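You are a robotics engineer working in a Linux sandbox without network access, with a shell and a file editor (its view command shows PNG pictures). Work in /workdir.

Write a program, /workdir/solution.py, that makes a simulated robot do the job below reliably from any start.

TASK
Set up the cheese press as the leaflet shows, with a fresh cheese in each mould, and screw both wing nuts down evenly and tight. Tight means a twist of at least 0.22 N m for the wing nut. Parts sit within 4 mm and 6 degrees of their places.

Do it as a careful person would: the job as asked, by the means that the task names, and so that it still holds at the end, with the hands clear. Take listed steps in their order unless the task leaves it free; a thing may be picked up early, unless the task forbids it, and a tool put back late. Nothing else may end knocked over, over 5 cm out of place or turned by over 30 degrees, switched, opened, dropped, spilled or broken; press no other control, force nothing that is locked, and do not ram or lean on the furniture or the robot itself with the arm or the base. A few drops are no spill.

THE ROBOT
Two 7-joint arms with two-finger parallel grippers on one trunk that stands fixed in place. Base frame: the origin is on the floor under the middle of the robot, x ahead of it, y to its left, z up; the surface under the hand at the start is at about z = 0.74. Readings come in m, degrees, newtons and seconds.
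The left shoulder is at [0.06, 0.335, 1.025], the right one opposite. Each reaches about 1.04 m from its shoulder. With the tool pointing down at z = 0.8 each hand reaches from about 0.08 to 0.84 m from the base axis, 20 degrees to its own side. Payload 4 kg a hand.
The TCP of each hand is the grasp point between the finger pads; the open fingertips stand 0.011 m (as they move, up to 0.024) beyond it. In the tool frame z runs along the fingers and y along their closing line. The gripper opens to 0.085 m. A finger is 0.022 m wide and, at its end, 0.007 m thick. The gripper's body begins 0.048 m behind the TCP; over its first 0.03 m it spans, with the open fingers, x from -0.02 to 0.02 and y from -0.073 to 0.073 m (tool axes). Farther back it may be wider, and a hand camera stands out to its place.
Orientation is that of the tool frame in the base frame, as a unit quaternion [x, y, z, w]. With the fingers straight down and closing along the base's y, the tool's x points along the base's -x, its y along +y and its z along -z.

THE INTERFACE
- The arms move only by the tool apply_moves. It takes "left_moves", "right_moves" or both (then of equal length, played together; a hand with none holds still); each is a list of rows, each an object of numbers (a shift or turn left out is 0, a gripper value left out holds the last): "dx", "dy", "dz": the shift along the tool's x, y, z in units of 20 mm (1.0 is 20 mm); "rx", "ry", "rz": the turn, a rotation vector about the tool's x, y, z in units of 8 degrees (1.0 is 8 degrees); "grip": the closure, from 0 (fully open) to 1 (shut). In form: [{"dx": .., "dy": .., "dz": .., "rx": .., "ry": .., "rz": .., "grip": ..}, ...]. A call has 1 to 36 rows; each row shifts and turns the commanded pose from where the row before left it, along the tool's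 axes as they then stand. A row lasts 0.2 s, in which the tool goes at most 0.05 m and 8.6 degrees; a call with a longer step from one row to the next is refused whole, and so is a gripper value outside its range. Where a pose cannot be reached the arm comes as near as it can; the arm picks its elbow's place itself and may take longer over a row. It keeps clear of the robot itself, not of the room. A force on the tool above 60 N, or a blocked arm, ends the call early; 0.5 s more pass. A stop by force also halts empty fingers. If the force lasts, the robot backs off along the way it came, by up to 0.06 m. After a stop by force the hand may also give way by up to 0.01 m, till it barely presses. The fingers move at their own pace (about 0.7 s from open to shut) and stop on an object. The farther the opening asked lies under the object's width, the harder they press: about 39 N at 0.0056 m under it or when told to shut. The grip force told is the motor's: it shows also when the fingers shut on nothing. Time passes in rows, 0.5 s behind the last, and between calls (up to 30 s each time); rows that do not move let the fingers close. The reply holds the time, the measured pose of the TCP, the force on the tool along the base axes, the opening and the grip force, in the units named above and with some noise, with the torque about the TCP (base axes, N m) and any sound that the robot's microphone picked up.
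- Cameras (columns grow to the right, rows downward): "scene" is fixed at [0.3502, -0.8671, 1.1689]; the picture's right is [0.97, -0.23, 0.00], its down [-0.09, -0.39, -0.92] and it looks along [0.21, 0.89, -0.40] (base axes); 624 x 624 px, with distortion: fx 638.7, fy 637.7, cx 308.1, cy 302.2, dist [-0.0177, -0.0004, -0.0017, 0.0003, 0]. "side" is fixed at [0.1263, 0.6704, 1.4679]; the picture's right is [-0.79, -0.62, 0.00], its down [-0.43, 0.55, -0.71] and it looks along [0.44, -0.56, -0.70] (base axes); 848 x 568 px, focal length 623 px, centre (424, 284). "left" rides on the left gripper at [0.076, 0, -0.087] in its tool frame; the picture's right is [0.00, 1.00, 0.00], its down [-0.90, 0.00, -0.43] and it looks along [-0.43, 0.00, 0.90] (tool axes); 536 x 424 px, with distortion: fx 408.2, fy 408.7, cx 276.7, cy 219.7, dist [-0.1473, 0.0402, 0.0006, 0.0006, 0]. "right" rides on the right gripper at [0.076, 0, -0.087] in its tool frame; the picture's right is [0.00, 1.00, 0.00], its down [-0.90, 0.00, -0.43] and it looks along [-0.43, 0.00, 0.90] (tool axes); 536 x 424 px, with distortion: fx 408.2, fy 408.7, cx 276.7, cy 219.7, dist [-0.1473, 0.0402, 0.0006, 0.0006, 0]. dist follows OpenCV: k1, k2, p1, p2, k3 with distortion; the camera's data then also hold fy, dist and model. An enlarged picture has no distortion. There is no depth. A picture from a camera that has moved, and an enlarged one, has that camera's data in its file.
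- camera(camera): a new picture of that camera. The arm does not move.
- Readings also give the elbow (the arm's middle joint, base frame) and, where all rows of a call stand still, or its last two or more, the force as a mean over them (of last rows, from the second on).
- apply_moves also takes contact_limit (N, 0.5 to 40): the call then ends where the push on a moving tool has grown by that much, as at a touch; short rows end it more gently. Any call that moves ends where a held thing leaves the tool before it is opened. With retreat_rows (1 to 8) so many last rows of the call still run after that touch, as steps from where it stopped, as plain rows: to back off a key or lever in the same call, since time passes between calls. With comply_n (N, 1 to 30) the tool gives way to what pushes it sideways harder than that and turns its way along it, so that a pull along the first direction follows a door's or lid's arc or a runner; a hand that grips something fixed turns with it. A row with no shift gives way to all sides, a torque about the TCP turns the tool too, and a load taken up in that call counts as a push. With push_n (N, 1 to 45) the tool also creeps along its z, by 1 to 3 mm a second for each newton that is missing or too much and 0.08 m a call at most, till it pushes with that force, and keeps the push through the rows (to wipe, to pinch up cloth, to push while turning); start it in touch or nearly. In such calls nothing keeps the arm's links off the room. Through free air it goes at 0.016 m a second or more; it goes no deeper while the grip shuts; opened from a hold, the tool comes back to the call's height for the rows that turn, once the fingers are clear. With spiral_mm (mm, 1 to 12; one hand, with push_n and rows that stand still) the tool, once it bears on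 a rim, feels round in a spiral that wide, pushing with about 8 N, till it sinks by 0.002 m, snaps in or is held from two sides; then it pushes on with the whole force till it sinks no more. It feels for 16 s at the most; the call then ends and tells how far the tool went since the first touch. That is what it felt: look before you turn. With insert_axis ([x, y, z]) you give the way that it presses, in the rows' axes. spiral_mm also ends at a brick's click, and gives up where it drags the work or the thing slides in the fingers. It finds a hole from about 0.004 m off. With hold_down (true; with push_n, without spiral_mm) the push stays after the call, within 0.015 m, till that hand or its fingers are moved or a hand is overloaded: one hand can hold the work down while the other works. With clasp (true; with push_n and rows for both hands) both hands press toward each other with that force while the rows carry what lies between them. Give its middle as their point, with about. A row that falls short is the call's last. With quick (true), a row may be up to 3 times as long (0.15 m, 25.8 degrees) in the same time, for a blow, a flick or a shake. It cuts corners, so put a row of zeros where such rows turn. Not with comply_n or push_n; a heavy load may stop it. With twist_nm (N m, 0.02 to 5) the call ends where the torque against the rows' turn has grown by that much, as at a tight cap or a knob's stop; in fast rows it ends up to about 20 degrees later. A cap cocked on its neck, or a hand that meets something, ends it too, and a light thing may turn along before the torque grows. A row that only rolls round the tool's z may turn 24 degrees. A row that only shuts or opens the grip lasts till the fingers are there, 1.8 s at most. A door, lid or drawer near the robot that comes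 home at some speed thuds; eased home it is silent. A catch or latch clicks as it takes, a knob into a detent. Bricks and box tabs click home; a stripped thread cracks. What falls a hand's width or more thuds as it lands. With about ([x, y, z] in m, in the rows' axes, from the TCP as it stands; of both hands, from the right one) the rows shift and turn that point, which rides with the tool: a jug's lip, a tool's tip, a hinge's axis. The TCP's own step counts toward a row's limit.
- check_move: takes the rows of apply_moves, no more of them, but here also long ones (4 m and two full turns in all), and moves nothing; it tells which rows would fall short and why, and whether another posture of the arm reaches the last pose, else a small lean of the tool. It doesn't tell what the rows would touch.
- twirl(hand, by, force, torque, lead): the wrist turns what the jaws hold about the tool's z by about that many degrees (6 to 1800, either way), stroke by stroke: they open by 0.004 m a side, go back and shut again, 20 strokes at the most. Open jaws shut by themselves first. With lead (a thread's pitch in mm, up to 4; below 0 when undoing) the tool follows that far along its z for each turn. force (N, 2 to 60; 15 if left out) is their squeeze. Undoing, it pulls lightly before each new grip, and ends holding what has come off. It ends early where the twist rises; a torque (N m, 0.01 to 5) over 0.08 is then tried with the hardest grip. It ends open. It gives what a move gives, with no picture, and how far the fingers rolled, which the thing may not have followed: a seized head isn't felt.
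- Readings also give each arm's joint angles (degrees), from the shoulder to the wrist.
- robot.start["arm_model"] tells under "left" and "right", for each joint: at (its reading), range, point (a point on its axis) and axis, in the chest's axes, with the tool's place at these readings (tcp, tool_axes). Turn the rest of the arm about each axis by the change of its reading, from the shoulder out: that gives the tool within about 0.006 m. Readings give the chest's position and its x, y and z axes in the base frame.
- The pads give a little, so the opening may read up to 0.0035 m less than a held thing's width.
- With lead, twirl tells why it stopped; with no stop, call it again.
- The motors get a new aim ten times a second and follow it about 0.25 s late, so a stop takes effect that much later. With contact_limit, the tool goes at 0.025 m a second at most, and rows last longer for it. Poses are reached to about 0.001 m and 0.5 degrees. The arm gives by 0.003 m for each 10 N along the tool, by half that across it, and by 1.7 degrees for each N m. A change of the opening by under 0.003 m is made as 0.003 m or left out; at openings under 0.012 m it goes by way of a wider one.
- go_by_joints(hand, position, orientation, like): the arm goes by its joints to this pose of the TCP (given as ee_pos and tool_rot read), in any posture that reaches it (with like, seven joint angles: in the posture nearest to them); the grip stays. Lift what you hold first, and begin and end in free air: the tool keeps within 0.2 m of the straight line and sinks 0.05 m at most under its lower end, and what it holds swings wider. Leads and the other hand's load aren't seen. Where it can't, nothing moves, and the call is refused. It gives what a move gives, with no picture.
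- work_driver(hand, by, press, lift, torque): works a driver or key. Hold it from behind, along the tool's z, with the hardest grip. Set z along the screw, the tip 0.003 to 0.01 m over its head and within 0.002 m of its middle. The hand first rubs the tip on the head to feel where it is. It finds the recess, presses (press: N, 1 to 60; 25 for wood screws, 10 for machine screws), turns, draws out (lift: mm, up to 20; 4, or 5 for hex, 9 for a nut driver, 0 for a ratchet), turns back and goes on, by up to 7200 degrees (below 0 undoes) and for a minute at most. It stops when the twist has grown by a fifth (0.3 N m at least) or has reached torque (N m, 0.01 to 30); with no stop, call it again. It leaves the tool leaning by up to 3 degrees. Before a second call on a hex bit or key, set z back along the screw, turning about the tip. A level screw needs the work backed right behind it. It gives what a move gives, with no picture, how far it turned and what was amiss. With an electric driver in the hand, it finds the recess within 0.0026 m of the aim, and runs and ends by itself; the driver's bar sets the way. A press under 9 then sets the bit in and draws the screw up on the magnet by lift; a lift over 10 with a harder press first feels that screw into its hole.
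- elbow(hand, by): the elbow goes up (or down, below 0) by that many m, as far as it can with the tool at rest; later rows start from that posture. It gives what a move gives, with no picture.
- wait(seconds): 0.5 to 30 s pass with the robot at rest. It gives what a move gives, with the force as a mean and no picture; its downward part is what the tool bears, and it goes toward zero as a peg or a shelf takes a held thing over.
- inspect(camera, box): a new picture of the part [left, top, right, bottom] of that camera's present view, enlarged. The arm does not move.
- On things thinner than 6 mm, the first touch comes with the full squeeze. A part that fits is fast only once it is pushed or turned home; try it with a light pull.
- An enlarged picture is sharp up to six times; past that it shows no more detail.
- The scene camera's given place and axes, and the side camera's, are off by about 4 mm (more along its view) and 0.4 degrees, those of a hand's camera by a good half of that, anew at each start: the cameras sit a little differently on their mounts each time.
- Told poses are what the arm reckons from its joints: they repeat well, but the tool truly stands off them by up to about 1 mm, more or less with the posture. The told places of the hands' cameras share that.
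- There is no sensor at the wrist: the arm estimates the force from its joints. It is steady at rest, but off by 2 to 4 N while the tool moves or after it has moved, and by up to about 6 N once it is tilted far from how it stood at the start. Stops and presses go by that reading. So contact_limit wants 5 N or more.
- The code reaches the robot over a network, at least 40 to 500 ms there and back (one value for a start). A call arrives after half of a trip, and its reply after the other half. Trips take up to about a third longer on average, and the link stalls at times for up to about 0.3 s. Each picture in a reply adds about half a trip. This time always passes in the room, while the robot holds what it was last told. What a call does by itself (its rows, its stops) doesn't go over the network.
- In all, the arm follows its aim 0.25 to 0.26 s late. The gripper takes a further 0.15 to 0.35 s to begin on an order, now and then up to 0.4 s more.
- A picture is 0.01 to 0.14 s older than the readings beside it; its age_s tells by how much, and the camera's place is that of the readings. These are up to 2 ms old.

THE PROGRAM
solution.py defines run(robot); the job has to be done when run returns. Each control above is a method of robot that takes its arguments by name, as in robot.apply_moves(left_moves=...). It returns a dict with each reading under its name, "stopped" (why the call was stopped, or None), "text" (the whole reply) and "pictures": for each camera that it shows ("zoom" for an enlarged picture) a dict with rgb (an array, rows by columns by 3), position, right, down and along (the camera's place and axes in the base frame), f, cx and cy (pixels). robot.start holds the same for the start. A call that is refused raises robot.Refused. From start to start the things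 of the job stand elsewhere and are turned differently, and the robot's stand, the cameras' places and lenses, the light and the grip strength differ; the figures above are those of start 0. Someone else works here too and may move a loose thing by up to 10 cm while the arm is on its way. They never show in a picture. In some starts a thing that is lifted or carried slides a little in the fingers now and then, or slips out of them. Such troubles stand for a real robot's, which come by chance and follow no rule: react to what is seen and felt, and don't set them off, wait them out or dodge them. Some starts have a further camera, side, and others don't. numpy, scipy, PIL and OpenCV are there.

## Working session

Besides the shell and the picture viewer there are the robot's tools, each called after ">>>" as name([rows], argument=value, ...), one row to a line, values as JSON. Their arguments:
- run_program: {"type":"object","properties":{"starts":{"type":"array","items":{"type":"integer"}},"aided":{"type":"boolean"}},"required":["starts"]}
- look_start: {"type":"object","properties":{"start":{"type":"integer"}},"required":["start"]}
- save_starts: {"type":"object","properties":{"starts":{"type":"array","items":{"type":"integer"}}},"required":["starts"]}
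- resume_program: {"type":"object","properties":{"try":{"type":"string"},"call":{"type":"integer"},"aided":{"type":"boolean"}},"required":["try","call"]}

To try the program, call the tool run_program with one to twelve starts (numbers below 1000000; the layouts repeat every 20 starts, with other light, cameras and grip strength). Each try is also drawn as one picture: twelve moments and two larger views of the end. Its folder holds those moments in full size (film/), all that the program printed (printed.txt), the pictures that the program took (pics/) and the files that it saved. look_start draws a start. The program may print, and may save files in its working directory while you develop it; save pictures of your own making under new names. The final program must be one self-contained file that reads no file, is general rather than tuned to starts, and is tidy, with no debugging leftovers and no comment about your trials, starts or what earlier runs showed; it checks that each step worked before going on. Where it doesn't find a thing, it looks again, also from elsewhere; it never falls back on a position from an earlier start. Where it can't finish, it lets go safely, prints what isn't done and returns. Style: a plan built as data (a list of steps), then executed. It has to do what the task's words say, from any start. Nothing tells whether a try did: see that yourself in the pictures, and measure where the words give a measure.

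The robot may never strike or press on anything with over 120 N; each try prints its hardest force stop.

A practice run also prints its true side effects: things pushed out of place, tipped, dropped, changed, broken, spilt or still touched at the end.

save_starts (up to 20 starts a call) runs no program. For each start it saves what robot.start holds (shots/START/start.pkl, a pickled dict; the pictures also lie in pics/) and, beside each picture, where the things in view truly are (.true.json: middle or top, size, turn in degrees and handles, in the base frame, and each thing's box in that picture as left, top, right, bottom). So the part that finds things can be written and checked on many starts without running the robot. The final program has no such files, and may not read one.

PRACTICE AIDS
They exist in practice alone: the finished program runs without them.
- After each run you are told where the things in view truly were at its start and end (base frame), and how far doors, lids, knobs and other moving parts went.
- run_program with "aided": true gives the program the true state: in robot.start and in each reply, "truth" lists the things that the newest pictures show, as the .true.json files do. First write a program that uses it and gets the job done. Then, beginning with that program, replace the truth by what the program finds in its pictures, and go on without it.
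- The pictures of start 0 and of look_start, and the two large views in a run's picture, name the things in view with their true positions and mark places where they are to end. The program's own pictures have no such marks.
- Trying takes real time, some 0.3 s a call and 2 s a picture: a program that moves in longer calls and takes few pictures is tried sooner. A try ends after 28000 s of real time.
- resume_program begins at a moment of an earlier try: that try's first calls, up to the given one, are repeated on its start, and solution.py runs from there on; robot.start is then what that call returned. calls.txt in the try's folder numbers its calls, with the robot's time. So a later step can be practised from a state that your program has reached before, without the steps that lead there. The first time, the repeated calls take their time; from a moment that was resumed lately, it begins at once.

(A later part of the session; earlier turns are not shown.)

```bash
cd /workdir; cat src/a_geometry.py src/b_parts.py
```

```text
"""Sets up the cheese press: finds every part with the hand cameras, stacks the parts in the
leaflet's order and screws both wing nuts down in turns until they are tight.

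Lengths are in metres and angles in degrees, except in the part models, which are in millimetres.
"""
import contextlib
import itertools
from collections import namedtuple

import cv2
import numpy as np
from scipy.spatial.transform import Rotation

MM = 0.001
TABLE = 0.74
X, Y, Z = np.eye(3)


class Trouble(Exception):
    """A step did not work out; it may be tried again."""


class GiveUp(Exception):
    """The job cannot go on."""


# ------------------------------------------------------------------------------------ geometry

def spin(axis, degrees):
    return cv2.Rodrigues(np.radians(degrees) * np.asarray(axis, float))[0]


def turn_of(matrix):
    """The rotation vector of a matrix, in degrees."""
    return np.degrees(Rotation.from_matrix(matrix).as_rotvec())


def wrap(angle, period=360.0):
    return (angle + period / 2) % period - period / 2


def bearing(vector):
    return np.degrees(np.arctan2(vector[1], vector[0]))


def norm(vector):
    return np.linalg.norm(vector, axis=-1)


def unit(vector):
    return vector / np.maximum(norm(vector), 1e-12)[..., None]


def level(vector):
    return np.array([vector[0], vector[1], 0.0])


class Pose:
    """A frame: its origin p and its axes, the columns of R."""

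    def __init__(self, p=(0, 0, 0), R=np.eye(3)):
        self.p, self.R = np.array(p, float), R

    @staticmethod
    def flat(x, y, z, yaw=0.0):
        return Pose((x, y, z), spin(Z, yaw))

    def __matmul__(self, other):
        return Pose(self(other.p), self.R @ other.R)

    def __call__(self, points):
        return points @ self.R.T + self.p

    def local(self, points):
        return (points - self.p) @ self.R

    def inverse(self):
        return Pose(-self.p @ self.R, self.R.T)

    def shifted(self, shift):
        return Pose(self.p + shift, self.R)

    def turned(self, vector, about=None):
        """Turned by a rotation vector in degrees, about its origin or another point."""
        R = spin(vector, 1.0)
        about = self.p if about is None else about
        return Pose(about + R @ (self.p - about), R @ self.R)

    @property
    def yaw(self):
        return bearing(self.R[:, 0])

    @property
    def tilt(self):
        return np.degrees(np.arccos(np.clip(self.R[2, 2], -1, 1)))


class Prism:
    """A convex outline drawn out along z."""

    def __init__(self, outline, low, high, pose):
        sides = np.roll(outline, -1, 0) - outline
        normals = unit(np.c_[sides[:, 1], -sides[:, 0]])
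        normals *= np.sign(((outline - outline.mean(0)) * normals).sum(1))[:, None]
        self.normals = np.vstack([np.c_[normals, np.zeros(len(normals))], Z, -Z])
        self.offsets = np.r_[(normals * outline).sum(1), high, -low]
        self.pose = pose

    def chord(self, points, eye):
        """The share of each line from a point to the eye that runs inside."""
        points, eye = self.pose.local(points), self.pose.local(eye)
        rate = (eye - points) @ self.normals.T
        rate[np.abs(rate) < 1e-12] = 1e-12
        cut = (self.offsets - points @ self.normals.T) / rate
        enter = np.where(rate < 0, cut, 0).max(1).clip(0)
        return (np.where(rate > 0, cut, 1).min(1) - enter).clip(0)


class Drum:
    """An upright cylinder, hollow if it has a bore."""

    def __init__(self, centre, radius, low, high, bore):
        self.centre, self.radius, self.low, self.high, self.bore = centre, radius, low, high, bore

    def chord(self, points, eye):
        ray = eye - points
        rise = np.where(np.abs(ray[:, 2]) < 1e-12, 1e-12, ray[:, 2])
        ends = np.sort((np.array([self.low, self.high]) - points[:, 2:]) / rise[:, None], 1).clip(0, 1)
        start, run = points[:, :2] - self.centre, ray[:, :2]
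        square = (run ** 2).sum(1) + 1e-16
        middle = -(start * run).sum(1) / square

        def inside(radius):
            half = np.sqrt((middle ** 2 - ((start ** 2).sum(1) - radius ** 2) / square).clip(0))
            return (np.minimum(middle + half, ends[:, 1]) - np.maximum(middle - half, ends[:, 0])).clip(0)

        return inside(self.radius) - inside(self.bore)


def rectangle(length, width, at=(0, 0)):
    return np.array([(-1, -1), (1, -1), (1, 1), (-1, 1)]) * (length / 2, width / 2) + at


class Shape:
    """A model in millimetres: edges to look for, solids that hide edges, and points to keep clear of."""

    def __init__(self, spacing):
        self.spacing = spacing
        self.edges = np.zeros((0, 7))
        self.skin, self.bounds = np.zeros((0, 3)), None
        self.walls, self.solids = [], []

    def add_edges(self, points, tangents, weight):
        if weight:
            rows = np.c_[points * MM, np.broadcast_to(tangents, points.shape), np.full(len(points), weight)]
            self.edges = np.vstack([self.edges, rows])

    def line(self, start, end, weight=1.0, pose=Pose()):
        start, end = pose(np.array(start, float)), pose(np.array(end, float))
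        count = max(1, round(norm(end - start) / self.spacing))
        self.add_edges(start + (end - start) * ((np.arange(count) + 0.5) / count)[:, None], unit(end - start), weight)
        return self

    def loop(self, outline, z, weight=1.0, pose=Pose()):
        for a, b in zip(outline, np.roll(outline, -1, 0)):
            self.line((*a, z), (*b, z), weight, pose)
        return self

    def ring(self, radius, z, weight=1.0, at=(0, 0)):
        angle = np.linspace(0, 2 * np.pi, max(16, round(2 * np.pi * radius / self.spacing)), endpoint=False)
        c, s = np.cos(angle), np.sin(angle)
        self.add_edges(np.c_[at[0] + radius * c, at[1] + radius * s, z + 0 * c], np.c_[-s, c, 0 * c], weight)
        return self

    def prism(self, outline, low, high, top=1.0, foot=0.4, pose=Pose()):
        outline = np.array(outline, float)
        self.solids.append(Prism(outline * MM, low * MM, high * MM, Pose(pose.p * MM, pose.R)))
        self.loop(outline, high, top, pose).loop(outline, low, foot, pose)
        for corner in outline:
            self.line((*corner, low), (*corner, high), min(top, foot), pose)
        rim = np.vstack([np.linspace(a, b, int(norm(b - a) / 5) + 1, endpoint=False)
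                         for a, b in zip(outline, np.roll(outline, -1, 0))])
        grid = np.mgrid[rim[:, 0].min():rim[:, 0].max():7, rim[:, 1].min():rim[:, 1].max():7].reshape(2, -1).T
        face = [q for q in grid if cv2.pointPolygonTest(outline.astype(np.float32), tuple(q), False) > 0]
        self.add_skin(rim, low, high, face, pose)
        return self

    def block(self, length, width, low, high, weight=1.0, at=(0, 0)):
        """A wooden block with its edges chamfered by 2 mm."""
        self.prism(rectangle(length, width, at), low + 2, high - 2, top=weight, foot=weight / 2)
        return self.prism(rectangle(length - 4, width - 4, at), high - 2, high, top=weight / 2, foot=0)

    def drum(self, radius, low, high, top=1.0, foot=0.4, side=0.7, bore=0.0, at=(0, 0)):
        self.solids.append(Drum(np.array(at) * MM, radius * MM, low * MM, high * MM, bore * MM))
        self.ring(radius, high, top, at).ring(radius, low, foot, at)
        if side:
            count = max(1, round((high - low) / self.spacing))
            heights = low + (high - low) * (np.arange(count) + 0.5) / count
            self.walls.append((np.array(at) * MM, radius * MM, heights * MM, side))
        circles = []
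        for r in np.arange(radius, bore, -6):
            angle = np.linspace(0, 2 * np.pi, int(r * 1.4) + 4, endpoint=False)
            circles.append(np.c_[np.cos(angle), np.sin(angle)] * r + at)
        self.add_skin(circles[0], low, high, np.vstack(circles), Pose())
        return self

    def add_skin(self, rim, low, high, face, pose):
        layers = [np.c_[rim, np.full(len(rim), z)] for z in np.linspace(low, high, int((high - low) / 12) + 2)]
        layers.append(np.c_[np.reshape(face, (-1, 2)), np.full(len(face), high)])
        self.skin = np.vstack([self.skin, pose(np.vstack(layers)) * MM])
        self.bounds = np.array([self.skin.min(0), self.skin.max(0)])

    def outline(self, eye):
        """Points, tangents and weights of the edges, with the round walls' outlines as seen from eye."""
        rows = [self.edges]
        for centre, radius, heights, weight in self.walls:
            distance = norm(eye[:2] - centre)
            if distance > 1.5 * radius:
                for sign in (-1, 1):
                    angle = np.radians(bearing(eye[:2] - centre)) + sign * np.arccos(radius / distance)
                    x, y = centre + radius * np.array([np.cos(angle), np.sin(angle)])
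                    rows.append(np.array([(x, y, z, 0, 0, 1, weight) for z in heights]))
        rows = np.vstack(rows)
        return rows[:, :3], rows[:, 3:6], rows[:, 6]

    def may_hide(self, points, eye):
        """Whether the box round the shape meets the box round the lines of sight, up to the shape's top."""
        if not len(self.skin):
            return bool(self.solids)
        low, high = self.bounds
        tops = points + (eye - points) * ((high[2] - points[:, 2:]) / (eye[2] - points[:, 2:])).clip(0, 1)
        ends = np.vstack([points, tops if eye[2] > high[2] else eye])
        return (ends.min(0) < high).all() and (ends.max(0) > low).all()

    def depth_inside(self, points, eye):
        """How far the line of sight from each point runs through this shape."""
        return sum(solid.chord(points, eye) for solid in self.solids) * norm(eye - points)


# --------------------------------------------------------------------------------------- parts

ROD, RING = 0.115, 0.046
BASE_TOP, ROD_TOP = 0.026, 0.158
WING = [(7.5, 2), (18, 5), (24, 14), (23, 22), (16, 23), (7.5, 11.6)]
THREAD_PITCH = 0.00125


def base_shape():
    shape = Shape(5).block(290, 136, 0, 26)
    shape.spacing = 2.5
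    for at in itertools.product((-55, 55), (-54, 54)):
        shape.block(28, 10, 24, 34, 0.7, at)
    for side in (-1, 1):
        shape.block(10, 36, 24, 34, 0.7, (side * 97.5, 0))
        shape.drum(7, 26, 33, top=0, foot=0, side=0, at=(side * 115, 0))
        shape.drum(4, 33, 157, top=0, foot=0, side=0.6, at=(side * 115, 0)).ring(3, 158, 1.0, (side * 115, 0))
    return shape


def pan_shape():
    shape = Shape(4).prism(rectangle(182, 94), 1, 3, top=0, foot=0.3)
    for side in (-1, 1):
        shape.prism(rectangle(182, 2, (0, side * 46)), 3, 19, top=0, foot=0)
        shape.prism(rectangle(2, 90, (side * 90, 0)), 3, 19, top=0, foot=0)
    return shape.loop(rectangle(182, 94), 19).loop(rectangle(178, 90), 19, 0.6).loop(rectangle(178, 90), 3, 0.6)


def board_shape():
    shape = Shape(3.5).prism(rectangle(173, 85), 0, 8)
    for x in (-46, 46):
        shape.drum(35, 8, 13, top=0.8, foot=0.4, side=0, bore=32, at=(x, 0))
        shape.ring(32, 13, 0.8, (x, 0)).ring(32, 8, 0.4, (x, 0))
    return shape.drum(7, 8, 35, top=0.5, foot=0.3, side=0.5).ring(6, 36, 0.5)


def bar_shape():
    shape = Shape(4).prism(rectangle(276, 34), 0, 20)
    shape.spacing = 1.3
    return shape.ring(5.2, 20, 1.0, (-115, 0)).ring(5.2, 20, 1.0, (115, 0))


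def nut_shape():
    shape = Shape(1.3).drum(9, 0, 10.6, bore=4.2, foot=0.7).ring(4.2, 10.6)
    for side in (-1, 1):
        shape.prism(np.array(WING) * (side, 1), -2, 2, top=1, foot=1, pose=Pose(R=spin(X, 90)))
    return shape


def rest_shape():
    shape = Shape(2.5).block(92, 44, 0, 8)
    for x in (-25, 25):
        shape.drum(8.5, 8, 17, top=0, foot=0, side=0, at=(x, 0)).drum(3, 17, 22, top=0.6, foot=0, side=0, at=(x, 0))
    return shape


def leaflet_shape():
    shape = Shape(7).line((-210, 0, 1), (210, 0, 1))
    card = Pose(R=spin(X, 63))
    shape.prism(rectangle(420, 297, (0, 148.5)), -2, 0, top=0, foot=0, pose=card)
    for x in (-210, 210):
        shape.line((x, 0, 0), (x, 297, 0), 1.0, card)
    return shape


# How a part's frame sits over the table in the ways that it may rest. A nut may lie on its hub with
# its wings level, or have rolled onto one wing tip, or have slumped onto both.
UPRIGHT = Pose()
ON_POST = Pose((0, 0, 0.017))
NUT_LYING = Pose((0, -0.011, 0.009), spin(X, -90))
NUT_ROLLED = Pose(NUT_LYING.p, NUT_LYING.R)
NUT_SLUMPED = Pose((0, -0.0096, 0.013), spin(X, -119.5))

# A colour is brightness, red over green and green over blue, in logs and relative to the table.
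Colour = namedtuple("Colour", "mean spread spots")


class Kind:
    """A sort of thing. Its period is the turn after which it looks the same, or 0 if it is round; its rests
    are how it is laid out, and its tumbles how else it may lie after a fall."""

    def __init__(self, name, shape, period, colours=(), rests=(UPRIGHT,), tilts=()):
        self.name, self.shape, self.period, self.colours, self.rests = name, shape, period, colours, rests
        self.tumbles = [self.tipped(tilt) for tilt in tilts]

    def tipped(self, tilt):
        R = spin(X, -tilt)
        return Pose((0, -(R @ self.shape.bounds.mean(0))[1], -(self.shape.skin @ R[2]).min()), R)


def spots_round(radius, z, at=(0, 0)):
    return [(at[0] + radius * np.cos(a), at[1] + radius * np.sin(a), z) for a in np.arange(8) * np.pi / 4]


def spots_over(xs, ys, z):
    return list(itertools.product(xs, ys, [z]))


ORANGE = (0.14, 0.135, 0.16), (0.25, 0.06, 0.11)
DARK_WOOD = (-0.45, 0.19, 0.0), (0.3, 0.1, 0.17)
BLACK = (-1.9, 0.35, 0.1), (0.6, 0.4, 0.5)
WHITE = (0.6, -0.2, -0.28), (0.45, 0.1, 0.12)
BRASS = (0.1, 0.06, 0.95), (0.6, 0.2, 0.55)
BARE_TABLE = (-0.1, 0.02, 0.02), (0.4, 0.09, 0.1)

BASE = Kind("base", base_shape(), 180, [
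    Colour(*ORANGE, spots_over((-130, -80, -30, 30, 80, 130), (-55, -30, 30, 55), 26)),
    Colour(*DARK_WOOD, spots_over((-55, 55), (-54, 54), 34) + spots_over((-97.5, 97.5), (0,), 34))])
PAN = Kind("whey pan", pan_shape(), 180, [
    Colour((0.4, -0.15, -0.27), (0.6, 0.17, 0.15), spots_over((-75, -40, 0, 40, 75), (-30, 0, 30), 4))])
BOARD = Kind("draining board", board_shape(), 180, [
    Colour((0.48, -0.02, 0.01), (0.25, 0.07, 0.09), spots_over((-78, -46, -18, 18, 46, 78), (-35, -5, 5, 35), 8))])
MOULD = Kind("mould", Shape(2.5).drum(30, 0, 50, bore=27.6).ring(27.6, 50).ring(27.6, 0, 0.4), 0, [
    Colour((0.5, -0.2, -0.28), (0.55, 0.12, 0.15), spots_round(27.5, 50))], tilts=(30, 60, 90))
CHEESE = Kind("cheese", Shape(2.5).drum(25.5, 2, 42, top=0.6).drum(23, 42, 44, foot=0, side=0), 0, [
    Colour((0.7, -0.13, 0.04), (0.25, 0.08, 0.11), spots_round(17, 44) + spots_round(7, 44))], tilts=(30, 60, 90))
FOLLOWER = Kind("follower", Shape(2).drum(26, 0, 12).drum(8, 12, 29, top=0.5).ring(6, 31), 0, [
    Colour((0.42, 0.0, 0.05), (0.2, 0.05, 0.08), spots_round(19, 12)), Colour(*BARE_TABLE, spots_round(36, 0))],
    tilts=(30, 60, 90, 112, 135, 160))
PUSHER = Kind("pusher block", Shape(2).drum(19, 0, 30, bore=9.5).ring(9.5, 30), 0, [
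    Colour(*DARK_WOOD, spots_round(14, 30)), Colour(*BLACK, spots_round(3, 30)), Colour(*BARE_TABLE, spots_round(34, 0))],
    tilts=(30, 60, 90))
BAR = Kind("crossbar", bar_shape(), 180, [
    Colour(*ORANGE, spots_over((-130, -90, -45, 0, 45, 90, 130), (-9, 9), 20)),
    Colour((-1.2, 0.3, 0.3), (0.8, 0.4, 0.5), spots_over((-115, 115), (0,), 20))], tilts=(90,))
WASHER = Kind("washer", Shape(1.3).drum(14, 0, 4, bore=4.5).ring(4.5, 4), 0, [
    Colour((0.4, -0.16, -0.26), (0.65, 0.17, 0.14), spots_round(9, 4))], (ON_POST, UPRIGHT), (30, 60))
NUT = Kind("wing nut", nut_shape(), 180, [
    Colour(*BRASS, [(-18, 0, 15), (-14, 0, 9), (0, 0, 6), (14, 0, 9), (18, 0, 15)])], (NUT_LYING, NUT_SLUMPED, UPRIGHT))
REST = Kind("washer rest", rest_shape(), 180)
LEAFLET = Kind("leaflet", leaflet_shape(), 360, [
    Colour(*WHITE, spots_over(range(-200, 201, 25), (6,), 4)),
    Colour(*BARE_TABLE, spots_over((-225, 225), (5, 10), 4) + spots_over((-150, -50, 50, 150), (-10,), 4))])
ROD_END = Kind("rod", Shape(0.8).drum(4, -28, -1, top=0.3, foot=0, side=0.5).ring(3, 0), 0)


# ------------------------------------------------------------------------------- the hand's body

FULL_OPENING = 0.0853
PAD_HALF = 0.011
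WRIST = 0.3094


def fingertip(opening):
    """How far the fingertips stand beyond the TCP."""
    return np.sqrt(0.057 ** 2 - max(opening / 2 - 0.0063, 0) ** 2) - 0.033


def hand_boxes(opening):
    """Boxes (lowest and highest corner, tool frame) that cover the hand; the first two are the pads."""
    half, tip = opening / 2, fingertip(opening)
    fingers = [((-PAD_HALF, half, tip - 0.0375), (PAD_HALF, half + 0.007, tip)),
               ((-0.008, half + 0.007, tip - 0.041), (0.008, half + 0.0135, tip - 0.007)),
               ((-0.019, half, -0.048), (0.019, half + 0.029, tip - 0.039)),
               ((-0.019, 0.0, -0.1), (0.019, 0.063 + 0.26 * half, -0.045))]
    boxes = []
    for low, high in fingers:
        boxes += [(low, high), ((low[0], -high[1], low[2]), (high[0], -low[1], high[2]))]
    return np.array(boxes + [((-0.038, -0.038, -0.135), (0.038, 0.038, -0.078)),
                             ((-0.054, -0.018, -0.125), (-0.03, 0.018, -0.081)),
                             ((0.03, -0.016, -0.12), (0.099, 0.016, -0.082)),
                             ((-0.046, -0.046, -0.172), (0.078, 0.046, -0.133)),
                             ((-0.048, -0.048, -0.35), (0.048, 0.048, -0.17))])


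BOX_MARGINS = np.array([1, 1, 1.5, 1.5, 3, 3, 5, 5, 6, 6, 7, 10, 18]) * MM


def finger_shape(opening):
    """The fingers as they block the hand camera's view."""
    shape = Shape(1)
    for low, high in hand_boxes(opening)[:8]:
        outline = rectangle(*(high - low + 0.0016)[:2], (high + low)[:2] / 2)
        shape.solids.append(Prism(outline, low[2], high[2] + 0.0008, Pose()))
    return shape


def pad_strips(opening):
    """The light strips on the pads' sides that face the camera."""
    shape, half, tip = Shape(1.2), opening / MM / 2, fingertip(opening) / MM
    for side in (-1, 1):
        inner, outer = side * (half + 1.4), side * (half + 6.5)
        outline = (inner, 3.2), (outer, 3.2), (outer, 37.2), (inner, 37.2)
        corners = [(11.2, y, tip - back) for y, back in outline]
        for a, b, weight in zip(corners, np.roll(corners, -1, 0), (4, 1, 4, 1)):
            shape.line(a, b, weight)
    return shape
```

```bash
cd /workdir; cat src/c_vision.py src/d_arm.py
```

```text
# -------------------------------------------------------------------------------------- vision

Fit = namedtuple("Fit", "pose quality seen doubt")


def freedom(shifts=(), turns=(), lever=(0, 0, 0)):
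    """The ways a pose may be off, each at its full range: shifts, and turns about a point lever behind it."""
    rows = [(*shift, 0, 0, 0) for shift in shifts] + [(*np.cross(np.radians(turn), lever), *turn) for turn in turns]
    return np.array(rows, float)


def displaced(pose, twist):
    return pose.turned(twist[3:]).shifted(twist[:3])


def motions(free, levers):
    return free[:, None, :3] + np.cross(np.radians(free[:, None, 3:]), levers)


def doubt_of(shape, pose, free, firmness):
    """How far the shape's edges may be off, in the mean."""
    moves = motions(free, shape.edges[:, :3] @ pose.R.T)
    metric = np.einsum("inc,jnc->ij", moves, moves) / moves.shape[1]
    return np.sqrt(np.trace(np.linalg.solve(firmness + 3 * np.eye(len(free)), metric)))


def sample(image, pixels):
    shape = pixels.shape[:-1]
    pixels = pixels.astype(np.float32).reshape(shape[0], -1, 2)
    values = cv2.remap(image, pixels, None, cv2.INTER_LINEAR, borderMode=cv2.BORDER_REPLICATE)
    return values.reshape(shape + image.shape[2:])


def edge_field(image, floor):
    """Each pixel's edge as a vector at twice the angle of its normal, near unit length where it is clear."""
    dx, dy = (cv2.Sobel(image, -1, *order) / 8 for order in ((1, 0), (0, 1)))
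    xx, yy, xy = (dx * dx).sum(2), (dy * dy).sum(2), (dx * dy).sum(2)
    return np.dstack([xx - yy, 2 * xy]) / (xx + yy + floor ** 2)[..., None]


def doubled(normals):
    return np.c_[normals[:, 0] ** 2 - normals[:, 1] ** 2, 2 * normals[:, 0] * normals[:, 1]]


def camera_pose(picture):
    u, _, v = np.linalg.svd(np.c_[picture["right"], picture["down"], picture["along"]])
    return Pose(picture["position"], u @ v)


class Sight:
    """What the camera of a picture can see from a pose; screens are the (shape, pose) pairs in its way."""

    def __init__(self, picture, camera, screens=()):
        self.camera, self.screens = camera, list(screens)
        self.focal = np.array([picture["f"], picture.get("fy", picture["f"])])
        self.centre = np.array([picture["cx"], picture["cy"]]) - 0.5
        self.lens = picture.get("dist", np.zeros(5))
        self.size = np.array(picture["rgb"].shape[1::-1])

    def project(self, points):
        local = self.camera.local(points)
        flat = (local[..., :2] / np.maximum(local[..., 2:], 0.01)).clip(-1.3, 1.3)
        x, y = flat[..., 0], flat[..., 1]
        square = x * x + y * y
        k1, k2, p1, p2, k3 = self.lens
        bent = flat * (1 + square * (k1 + square * (k2 + square * k3)))[..., None]
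        bent += np.stack([2 * p1 * x * y + p2 * (square + 2 * x * x), p1 * (square + 2 * y * y) + 2 * p2 * x * y], -1)
        return bent * self.focal + self.centre

    def framed(self, pixels, margin=4):
        return ((pixels > margin) & (pixels < self.size - 1 - margin)).all(-1)

    def shows(self, points, screens=()):
        shown = self.framed(self.project(points))
        for shape, pose in [*self.screens, *screens]:
            if not shown.any():
                break
            ends, eye = pose.local(points[shown]), pose.local(self.camera.p)
            if shape.may_hide(ends, eye):
                shown[shown] = shape.depth_inside(ends, eye) < 0.0008
        return shown


class View(Sight):
    """A sight with its picture."""

    def __init__(self, picture, camera, screens=()):
        super().__init__(picture, camera, screens)
        self.rgb = cv2.GaussianBlur(picture["rgb"].astype(np.float32), (0, 0), 0.8)
        self.image = np.log(self.rgb + 40)
        self.floor = max(0.02, 3 * np.median(norm(cv2.Sobel(self.image, -1, 1, 0) / 8)))
        self.field = edge_field(self.image, 1.5 * self.floor)

    def colours(self):
        """The picture in the terms of a Colour: the many brown pixels give the table's own."""
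        logs = np.log(self.rgb + 8)
        colours = np.dstack([logs.mean(2), -np.diff(logs, axis=2)])
        brown = ((colours > (3.9, 0.08, 0.12)) & (colours < (5.4, 0.38, 0.55))).all(2)
        return colours - (np.median(colours[brown], 0) if brown.any() else 0)


def likeness(colours, colour):
    """From 0 to 1, how well colours match, allowing for the darker, warmer light in the shade."""
    off, shade = (colours - colour.mean) / colour.spread, np.array([-0.25, 0.1, 0.12]) / colour.spread
    distance = (off ** 2).sum(-1) - (off @ shade) ** 2 / (1 + shade @ shade)
    return (1 + distance / 6) ** -3.0


class Trace:
    """The visible edges of a posed shape in one view, and how they move in it with the pose."""

    def __init__(self, view, shape, pose, free, screens):
        points, tangents, weights = shape.outline(pose.local(view.camera.p))
        points, tangents = pose(points), tangents @ pose.R.T
        shown = view.shows(points, [(shape, pose), *screens])
        self.view, self.points, self.tangents, self.weights = view, points[shown], tangents[shown], weights[shown]
        self.origin, self.free = pose, free
        self.slack = np.hypot(0.7, 0.00025 * view.focal[0] / max(norm(view.camera.p - pose.p), 0.08))
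        self.place(pose)

    def place(self, pose):
        move = pose @ self.origin.inverse()
        points, project = move(self.points), self.view.project
        self.pixels = project(points)
        self.along = unit(project(points + self.tangents @ move.R.T * 1e-4) - self.pixels)
        self.normals = self.along[:, ::-1] * (1, -1)
        self.flow = (project(points + 0.01 * motions(self.free, points - pose.p)) - self.pixels) / 0.01
        self.slopes = (self.flow * self.normals).sum(2).T

    def firmness(self, shares=1.0):
        return (self.slopes.T * self.weights * shares) @ self.slopes / (3 * self.slack ** 2)

    def vote(self, steps, blur):
        """For each trial step in the free ways, the weight of the edges that land on an edge of the picture."""
        field = cv2.GaussianBlur(self.view.field, (0, 0), blur)
        keep = slice(None, None, len(self.weights) // 250 + 1)
        pixels = self.pixels[keep] + np.tensordot(steps, self.flow[:, keep], 1)
        return (sample(field, pixels) * doubled(self.normals[keep])).sum(2) @ self.weights[keep] * keep.step

    def match(self, window):
        """The distance in pixels from each edge to the nearest clear one in the picture, and how clear that is."""
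        offsets = np.arange(-2 * window - 1, 2 * window + 1.1, 0.5)
        across = self.pixels[:, None] + offsets[:, None] * self.normals[:, None]
        profile = sum(sample(self.view.image, across + t * self.along[:, None]) for t in (-2, -1, 0, 1, 2)) / 5
        step = norm(profile[:, 2:] - profile[:, :-2])
        left, middle, right = step[:, :-2], step[:, 1:-1], step[:, 2:]
        clear = middle ** 2 / (middle ** 2 + self.view.floor ** 2) * ((middle >= left) & (middle > right))
        clear *= np.sqrt(middle / (middle.max(1, keepdims=True) + 1e-9))
        best = (clear * np.exp(-0.5 * (offsets[2:-2] / window) ** 2)).argmax(1)
        at = np.arange(len(best)), best
        fraction = (left[at] - right[at]) / np.minimum(left[at] - 2 * middle[at] + right[at], -1e-9) / 2
        return offsets[2:-2][best] + 0.5 * fraction.clip(-1, 1), clear[at]


def trial_steps(slopes, weights):
    """A grid over the free ways, dense where they move the edges much, and its spacing in pixels."""
    strengths, ways = np.linalg.eigh((slopes.T * weights) @ slopes / weights.sum())
    spans, spacing = np.sqrt(strengths.clip(0)), 1.0
    while np.prod(2 * np.round(spans / spacing) + 1) > 4000:
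        spacing *= 1.2
    counts = np.round(spans / spacing).astype(int)
    axes = [np.arange(-n, n + 1) / max(n, 1) for n in counts]
    return np.stack(np.meshgrid(*axes), -1).reshape(-1, len(axes)) @ ways.T, spacing


def settle(views, shape, guess, free, screens, step, window):
    """Draws the shape's edges onto the pictures' edges, from the guess moved by step."""
    traces = [Trace(view, shape, displaced(guess, step @ free), free, screens) for view in views]
    traces = [trace for trace in traces if len(trace.weights)]
    if not traces:
        return Fit(guess, 0.0, 0.0, np.inf)
    for narrowing in (1.0, 0.7, 0.5, 0.3, 0.0, 0.0, 0.0):
        firmness, pull, hits = 0.0, -3.0 * step, 0.0
        for trace in traces:
            trace.place(displaced(guess, step @ free))
            width = max(trace.slack, narrowing * window)
            gaps, clear = trace.match(width + 0.5)
            shares = clear / (1 + (gaps / width / 1.5) ** 2) ** 2
            firmness += trace.firmness(shares)
            pull += (trace.slopes.T * trace.weights * shares) @ gaps / (3 * trace.slack ** 2)
            hits += (trace.weights * clear) @ np.exp(-0.5 * (gaps / trace.slack) ** 2)
        step = step + np.linalg.solve(firmness + 3 * np.eye(len(free)), pull)
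    seen = sum(trace.weights.sum() for trace in traces)
    return Fit(displaced(guess, step @ free), hits / (seen + 3), seen / shape.edges[:, 6].sum(),
               doubt_of(shape, guess, free, firmness))


def fit(views, shape, guess, free, screens=()):
    """The pose near the guess at which the shape's edges best match the views."""
    traces = [Trace(view, shape, guess, free, screens) for view in views]
    traces = [trace for trace in traces if len(trace.weights) > 5]
    if not traces:
        return Fit(guess, 0.0, 0.0, np.inf)
    steps, spacing = trial_steps(np.vstack([t.slopes for t in traces]), np.hstack([t.weights for t in traces]))
    votes = sum(trace.vote(steps, 0.6 * spacing) for trace in traces)
    views = [trace.view for trace in traces]
    fits = [settle(views, shape, guess, free, screens, 0 * steps[0], 3.0)]
    for _ in range(3):
        step = steps[votes.argmax()]
        fits.append(settle(views, shape, guess, free, screens, step, 1.5 * spacing + 1))
        votes[np.abs((steps - step) @ traces[0].slopes.T).mean(1) < spacing + 1] = -np.inf
    return max(fits, key=lambda found: found.quality)


def on_table(kind, rest, shift, turn):
    """The freedom of a part that rests on something level."""
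    return freedom([shift * X, shift * Y], [turn * Z] if kind.period or rest.tilt else [])


def anyhow(kind, pose, shift, turn):
    """The freedom of a part that lies on anything and at any tilt."""
    axes = pose.R.T[:3 if kind.period else 2]
    return freedom(shift * np.eye(3), turn * axes, -pose.R @ kind.shape.bounds.mean(0))


class Chart:
    """Pictures from above, redrawn on level planes, in which parts are searched all over."""

    CELL = 0.0025

    def __init__(self, views, low, high):
        self.views, self.low = views, np.array(low)
        axes = [np.arange(a, b, self.CELL) for a, b in zip(low, high)]
        self.grid = np.stack(np.meshgrid(*axes), -1)
        self.layers, self.planes = [], {}
        for view in views:
            u, v = np.meshgrid(*(np.arange(0, n, 4) for n in view.size))
            rays = np.dstack([(np.dstack([u, v]) - view.centre) / view.focal, np.ones(u.shape)]).reshape(-1, 3)
            ends = view.camera(rays * 0.25)
            free = view.shows(ends).reshape(u.shape) | ~view.framed(view.project(ends)).reshape(u.shape)
            free = cv2.resize(cv2.erode(free.astype(np.float32), np.ones((5, 5))), tuple(map(int, view.size)))
            self.layers.append(np.dstack([cv2.GaussianBlur(view.image, (0, 0), 0.6), view.colours(), free]))

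    def plane(self, z):
        """The edge field, the colours and what is seen at all, for things at height z."""
        if z not in self.planes:
            points = np.dstack([self.grid, np.full(self.grid.shape[:2], TABLE + z)])
            total = np.zeros(self.grid.shape[:2] + (6,), np.float32)
            for view, layer in zip(self.views, self.layers):
                pixels = view.project(points)
                inside = view.framed(pixels)
                if inside.any():
                    box = np.ix_(*(np.flatnonzero(inside.any(axis)) for axis in (1, 0)))
                    drawn = np.dstack([sample(part.copy(), pixels[box]) for part in (layer[..., :3], layer[..., 3:])])
                    weight = inside[box] * drawn[..., 6] / (0.1 + norm((pixels[box] - view.centre) / view.focal) ** 2)
                    field = edge_field(drawn[..., :3].copy(), 2.2 * view.floor)
                    total[box] += np.dstack([field, drawn[..., 3:6], np.ones(weight.shape)]) * weight[..., None]
            mean = total[..., :5] / np.maximum(total[..., 5:], 1e-6)
            self.planes[z] = cv2.GaussianBlur(mean[..., :2], (0, 0), 0.7), mean[..., 2:], total[..., 5] > 0.1
        return self.planes[z]

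    def gather(self, image, points, values):
        """At each cell, the sum over the points of their values times the image at their offset."""
        cells = np.round(points[:, :2] / self.CELL).astype(int)
        reach = np.abs(cells).max(0)
        stamp = np.zeros((2 * reach[1] + 1, 2 * reach[0] + 1, values.shape[1]), np.float32)
        np.add.at(stamp, tuple((cells + reach).T[::-1]), values)
        padded = cv2.copyMakeBorder(image, *map(int, reach[[1, 1, 0, 0]]), cv2.BORDER_CONSTANT)
        return cv2.matchTemplate(padded, stamp, cv2.TM_CCORR)

    def tints(self, kind, rest, raised):
        """The spots of a part's colours, each with the likeness to that colour at their height."""
        patches = [(colour, raised(np.array(colour.spots) * MM)) for colour in kind.colours]
        if rest in kind.tumbles:
            skin = raised(kind.shape.skin)
            patches = [(kind.colours[0], skin[skin[:, 2] >= np.quantile(skin[:, 2], 0.8)])]
        for colour, spots in patches[:1] if raised.p[2] > rest.p[2] else patches:
            _, colours, known = self.plane(np.round(spots[:, 2].mean() / 0.004) * 0.004)
            yield (likeness(colours, colour) * known).astype(np.float32), spots

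    def search(self, kind, rest, count, lift=0.0):
        """Places where the kind may rest in this way, so high over the table, with their scores."""
        tints = list(self.tints(kind, rest, rest.shifted(lift * Z)))
        rest = rest.shifted(lift * Z)
        points, tangents, weights = kind.shape.outline(rest.local(Z))
        shown = kind.shape.depth_inside(points, rest.local(Z)) < 0.0008
        points, tangents = rest(points), tangents @ rest.R.T
        shown &= (np.abs(tangents[:, 2]) < 0.6) & (weights >= 0.5) & (points[:, 2] < lift + 0.07)
        points, tangents, weights = points[shown], tangents[shown], weights[shown] / weights[shown].sum()
        heights = np.round(points[:, 2] / 0.004) * 0.004
        radius = norm(points[:, :2]).max()
        period = 360 if rest.tilt else kind.period
        yaws = np.arange(0, period, np.degrees(2.4 * self.CELL / radius)) if period else [0.0]
        if kind is LEAFLET:
            yaws = np.arange(-120, -59, 2.0)
        best, best_yaw = np.zeros(self.grid.shape[:2]), np.zeros(self.grid.shape[:2])
        for yaw in yaws:
            turn = Pose(R=spin(Z, yaw))
            stamps = -doubled(unit(turn(tangents)[:, :2])) * weights[:, None]
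            edges = sum(self.gather(self.plane(z)[0], turn(points[heights == z]), stamps[heights == z])
                        for z in np.unique(heights))
            tones = [self.gather(image, turn(spots), np.full((len(spots), 1), 1 / len(spots))) for image, spots in tints]
            score = edges * np.prod(np.add(tones, 0.02), 0) ** (1 / len(tones))
            best_yaw[score > best] = yaw
            best = np.maximum(best, score)
        found = []
        for _ in range(count):
            cell = np.unravel_index(best.argmax(), best.shape)
            found.append((best[cell], Pose.flat(*self.grid[cell], TABLE, best_yaw[cell]) @ rest))
            best[norm(self.grid - self.grid[cell]) < min(radius, 0.03)] = 0
        return found


# ---------------------------------------------------------------------------------------- arms

UPPER_ARM, FOREARM = 0.4208, 0.3143
NEAREST, FARTHEST = 0.29, 0.727
SHARPEST = np.cos(np.radians(112))
ROW_KEYS = "dx", "dy", "dz", "rx", "ry", "rz"
LET_GO = "left the tool"
SHARES = np.linspace(0, 1, 21)

Load = namedtuple("Load", "thing grip pose")


class Slipped(Trouble):
    """The held part has left the fingers."""


def pointing(yaw, pitch=0.0):
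    """The tool pointing down; at yaw 0 its camera is toward the robot, and pitch raises the camera."""
    return spin(Z, yaw) @ spin(Y, pitch) @ np.diag([-1.0, 1.0, -1.0])


def yaw_and_lean(R):
    lean = unit(np.array([R[1, 2], -R[0, 2], 0])) * np.degrees(np.arccos(min(-R[2, 2], 1)))
    return bearing(-(spin(lean, -1) @ R)[:, 0]), lean


class Hand:
    """One arm with its gripper and camera; aim is the pose that it was last told to hold."""

    def __init__(self, robot, name, side):
        self.robot, self.name, self.side = robot, name, side
        self.shoulder = np.array(robot.start["chest position"]) + (0.06, 0.335 * side, 0)
        self.lens = robot.start["pictures"][name]
        self.load, self.parked = None, False
        self.read(robot.start)
        self.resync()
        self.told_mount = self.mount = self.pose.inverse() @ camera_pose(self.lens)

    def read(self, reply):
        position, turn, self.force, self.torque, self.opening, self.squeeze, joints = (
            np.array(reply[f"{self.name}_{key}"])
            for key in ("ee_pos", "tool_rot", "ft_force", "ft_torque", "grip_width", "finger_force", "joint angles"))
        self.pose, self.wrist_roll = Pose(position, Rotation.from_quat(turn).as_matrix()), -self.side * joints[6]

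    def resync(self):
        self.aim, self.landings = self.pose, 1

    @property
    def downward(self):
        return (-self.aim.R[2]).tolist()

    def arm(self, pose):
        """The line from the shoulder to the wrist."""
        return pose.p - WRIST * pose.R[:, 2] - self.shoulder

    def heading(self, pose):
        """The wrist's roll: 0 with the camera away from the shoulder. It cannot pass through 180."""
        return wrap(yaw_and_lean(pose.R)[0] - bearing(self.arm(pose)) - 180)

    def turn_to(self, goal):
        present = self.wrist_roll + wrap(self.heading(self.aim) - self.wrist_roll)
        return self.heading(goal) - present + wrap(bearing(self.arm(goal)) - bearing(self.arm(self.aim)))

    def forearm(self, pose):
        """The forearm's direction with the elbow up."""
        arm = self.arm(pose)
        reach = np.clip(norm(arm), NEAREST, FARTHEST)
        dip = np.degrees(np.arccos((reach ** 2 + FOREARM ** 2 - UPPER_ARM ** 2) / (2 * reach * FOREARM)))
        return spin(unit(np.array([-arm[1], arm[0], 0])), dip) @ unit(arm)

    def strain(self, pose):
        """How awkward a pose is for the arm; infinite if it is out of safe reach."""
        arm, across = self.arm(pose), -self.side * pose.p[1]
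        reach = np.sqrt(arm @ arm)
        ahead = 0.19 if -self.side * arm[1] > 0.22 else 0.1
        if not NEAREST + 0.006 < reach < FARTHEST - 0.006 or pose.R[2, 2] > -0.42 or across > 0.22 or arm[0] < ahead:
            return np.inf
        heading = abs(self.heading(pose))
        if heading > 150 or self.forearm(pose) @ pose.R[:, 2] < SHARPEST + 0.04:
            return np.inf
        return (heading / 150) ** 4 + max(0, reach - 0.69) / 0.04 + max(0, 0.36 - reach) / 0.1 + 2 * max(0, across)

    def leaned(self, pose, pivot=None):
        """The pose, leaned just as far as it takes for the wrist to reach it and to bend to it."""
        for _ in range(25):
            arm, forearm = self.arm(pose), self.forearm(pose)
            excess = norm(arm) - np.clip(norm(arm), NEAREST, FARTHEST)
            overbent = SHARPEST - forearm @ pose.R[:, 2]
            if abs(excess) > 0.0002:
                pose = pose.turned(-unit(np.cross(Z, arm)) * np.clip(150 * excess, -4, 4), pivot)
            elif overbent > 0.002:
                pose = pose.turned(unit(np.cross(pose.R[:, 2], forearm)) * 35 * overbent, pivot)
            else:
                break
        return pose

    def line(self, start, goal, turn=None):
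        """The pose at any share of the straight way, on which the yaw changes by about turn."""
        (yaw, lean), (goal_yaw, goal_lean) = yaw_and_lean(start.R), yaw_and_lean(goal.R)
        turn = wrap(goal_yaw - yaw) if turn is None else turn + wrap(goal_yaw - yaw - turn)
        return lambda t: Pose(start.p + t * (goal.p - start.p),
                              spin(lean + t * (goal_lean - lean), 1) @ pointing(yaw + t * turn))

    def way(self, start, goal, turn=None, step=0.04, detour=np.zeros((len(SHARES), 3))):
        """Poses along the straight line or a detour from it, eased at both ends and at most step apart."""
        line = self.line(start, goal, turn)

        def at(t):
            return self.leaned(line(t).shifted([np.interp(t, SHARES, offsets) for offsets in detour.T]))

        poses = [at(t) for t in SHARES]
        progress = np.cumsum([0] + [max(norm(b.p - a.p) / step, norm(turn_of(a.R.T @ b.R)) / 7.5, 1e-9)
                                    for a, b in zip(poses, poses[1:])])
        strides = np.ones(int(progress[-1] + 2) if progress[-1] > 0.5 else 1)
        strides[[0, -1]] = 0.5
        return [at(t) for t in np.interp(np.cumsum(strides) / strides.sum() * progress[-1], progress, SHARES)]

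    def send(self, rows, **limits):
        reply = self.robot.apply_moves(**{self.name + "_moves": rows}, **limits)
        self.read(reply)
        self.parked = False
        stopped = reply["stopped"]
        if stopped:
            self.resync()
        if self.load and (LET_GO in (stopped or "") or not self.holds(self.load.grip.jaws.width)):
            raise Slipped(f"the {self.load.thing.kind.name} slipped out of the fingers")
        return stopped

    def holds(self, width):
        return max(width - 0.006, width / 3) < self.opening < width + 0.004

    def play(self, poses, opening=None, **limits):
        """Goes through the poses; tells whether one of the limits ended the move early."""
        for first in range(0, len(poses), 36):
            part, rows = poses[first:first + 36], []
            for before, after in zip([self.aim] + part, part):
                step = before.inverse() @ after
                values = np.round(np.r_[step.p / 0.02, turn_of(step.R) / 8], 6)
                rows.append({key: float(value) for key, value in zip(ROW_KEYS, values)})
            if opening is not None:
                rows[0]["grip"] = float(1 - opening / FULL_OPENING)
            stopped = self.send(rows, **limits)
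            if stopped and LET_GO in stopped:
                return self.move(poses[-1], **limits)
            if stopped and not limits:
                raise Trouble(f"the {self.name} arm stopped: {stopped}")
            if stopped:
                return True
            self.settle_on(part[-1], limits)
        return False

    def settle_on(self, aim, limits):
        """Follows the pose that the arm is holding, which shows in where it lands in free air."""
        self.aim = aim
        off, twist = self.pose.p - aim.p, turn_of(self.pose.R @ aim.R.T)
        if "push_n" in limits:
            self.resync()
        elif norm(off) > 0.006 or norm(twist) > 3:
            self.resync()
            raise Trouble(f"the {self.name} arm fell {norm(off) / MM:.0f} mm short")
        elif not limits:
            self.landings = min(self.landings + 1, 5)
            self.aim = aim.turned(twist / self.landings).shifted(off / self.landings)

    def move(self, goal, step=0.04, **limits):
        return self.play(self.way(self.aim, goal, step=step), **limits)

    def rise(self, height, step=0.012):
        self.move(self.aim.shifted(height * Z), step)

    def feel(self, goal, limit=6):
        """Comes down onto the goal, gently at the end; tells how far from it something held the hand up."""
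        height = max(0, self.aim.p[2] - goal.p[2])
        poses = [self.aim, goal.shifted(height * Z), goal.shifted(min(height, 0.009) * Z), goal]
        ways = [self.way(a, b, step=step) for a, b, step in zip(poses, poses[1:], (0.005, 0.005, 0.002))]
        touched = self.play(sum(ways, []), contact_limit=limit)
        return norm(self.pose.p - goal.p) if touched else self.pose.p[2] - goal.p[2]

    def wriggle(self):
        """Presses straight down and feels round in a spiral till the held part sinks."""
        self.send([{}, {}], push_n=5, spiral_mm=4, insert_axis=self.downward)
        self.resync()

    def screw_on(self, degrees):
        """Turns the held nut onto its thread, and off again unless it then holds against a light pull."""
        hub, steps = self.aim(self.load.pose.p), np.linspace(0, degrees, 17)[1:]
        self.play([self.aim.turned(-step * Z, hub) for step in steps], push_n=4, insert_axis=self.downward)
        start = self.aim
        self.play([start.shifted(lift * MM * Z) for lift in (1, 2, 3, 4, 4)], contact_limit=15)
        if self.pose.p[2] > start.p[2] + 0.0016:
            self.play([self.aim.turned(step * Z, hub) for step in steps])
            raise Trouble("the wing nut has not taken on its thread")
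        self.play([start.shifted(MM * Z)], contact_limit=15)

    def roll(self, degrees, pace):
        """The poses of a roll about the tool's own axis, clockwise as seen from above."""
        count = max(1, int(np.ceil(abs(degrees) / pace)))
        return [self.aim @ Pose(R=spin(Z, degrees * n / count)) for n in range(1, count + 1)]

    def open_to(self, opening):
        self.send([{"grip": float(1 - opening / FULL_OPENING)}])

    def grasp(self, jaws):
        """Shuts the fingers on a part; on a soft one a little tighter each time, till they just bear."""
        for tighter in (0, 0.0004, 0.0008, 0.0012) if jaws.squeeze else (0,):
            if tighter:
                self.open_to(jaws.width + 0.004)
            self.open_to(jaws.squeeze - tighter)
            self.send([{}] * 3)
            if self.squeeze > 1.9:
                return self.holds(jaws.width)
        return False

    def clearance(self, tool, obstacles, floor, opening=None):
        """The room that the hand and its load have to spare at a pose."""
        gaps = obstacles.gaps(tool, hand_boxes(opening or self.opening), floor) - BOX_MARGINS
        if self.load:
            gaps = np.r_[gaps, obstacles.gaps(tool @ self.load.pose, self.load.thing.kind.shape.bounds[None], floor)]
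        return gaps.min()

    def raised(self, tool, obstacles, floor, spare, opening=None):
        """The pose, raised just as far as it takes to have so much room to spare."""
        while (short := spare - self.clearance(self.leaned(tool), obstacles, floor, opening)) > 0:
            if tool.p[2] > 1.25:
                raise Trouble(f"there is no clear way for the {self.name} hand")
            tool = tool.shifted(np.clip(short + 0.0005, 0.002, 0.02) * Z)
        return tool

    def in_the_way(self, tool, opening=None):
        """What blocks the camera's view: the fingers, and the load if there is one."""
        screens = [(finger_shape(opening or self.opening), tool)]
        return screens + [(self.load.thing.kind.shape, tool @ self.load.pose)] if self.load else screens

    def look(self, box=None):
        """A view from the hand's camera, enlarged if a box is given, and the tool's pose for it."""
        reply = self.robot.inspect(camera=self.name, box=box) if box else self.robot.camera(camera=self.name)
        picture, = reply["pictures"].values()
        tool = camera_pose(picture) @ self.told_mount.inverse()
        return View(picture, tool @ self.mount, self.in_the_way(tool)), tool

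    def calibrate(self):
        """Finds where the camera truly sits from how it sees the hand's own pads."""
        offsets = []
        for opening in (0.045, 0.035, 0.025, 0.04, 0.03):
            self.open_to(opening)
            view, _ = self.look(box=[170, 225, 384, 395])
            view.camera, view.screens = self.told_mount, []
            found = fit([view], pad_strips(self.opening), Pose(), freedom(0.008 * np.eye(3)))
            if found.quality > 0.6:
                offsets.append(found.pose.p)
            if len(offsets) >= 2 and norm(offsets[-1] - offsets[-2]) < 0.0008:
                self.mount = self.told_mount.shifted(-np.mean(offsets[-2:], 0))
                return
        raise Trouble(f"the {self.name} camera does not make out its own fingers")
```

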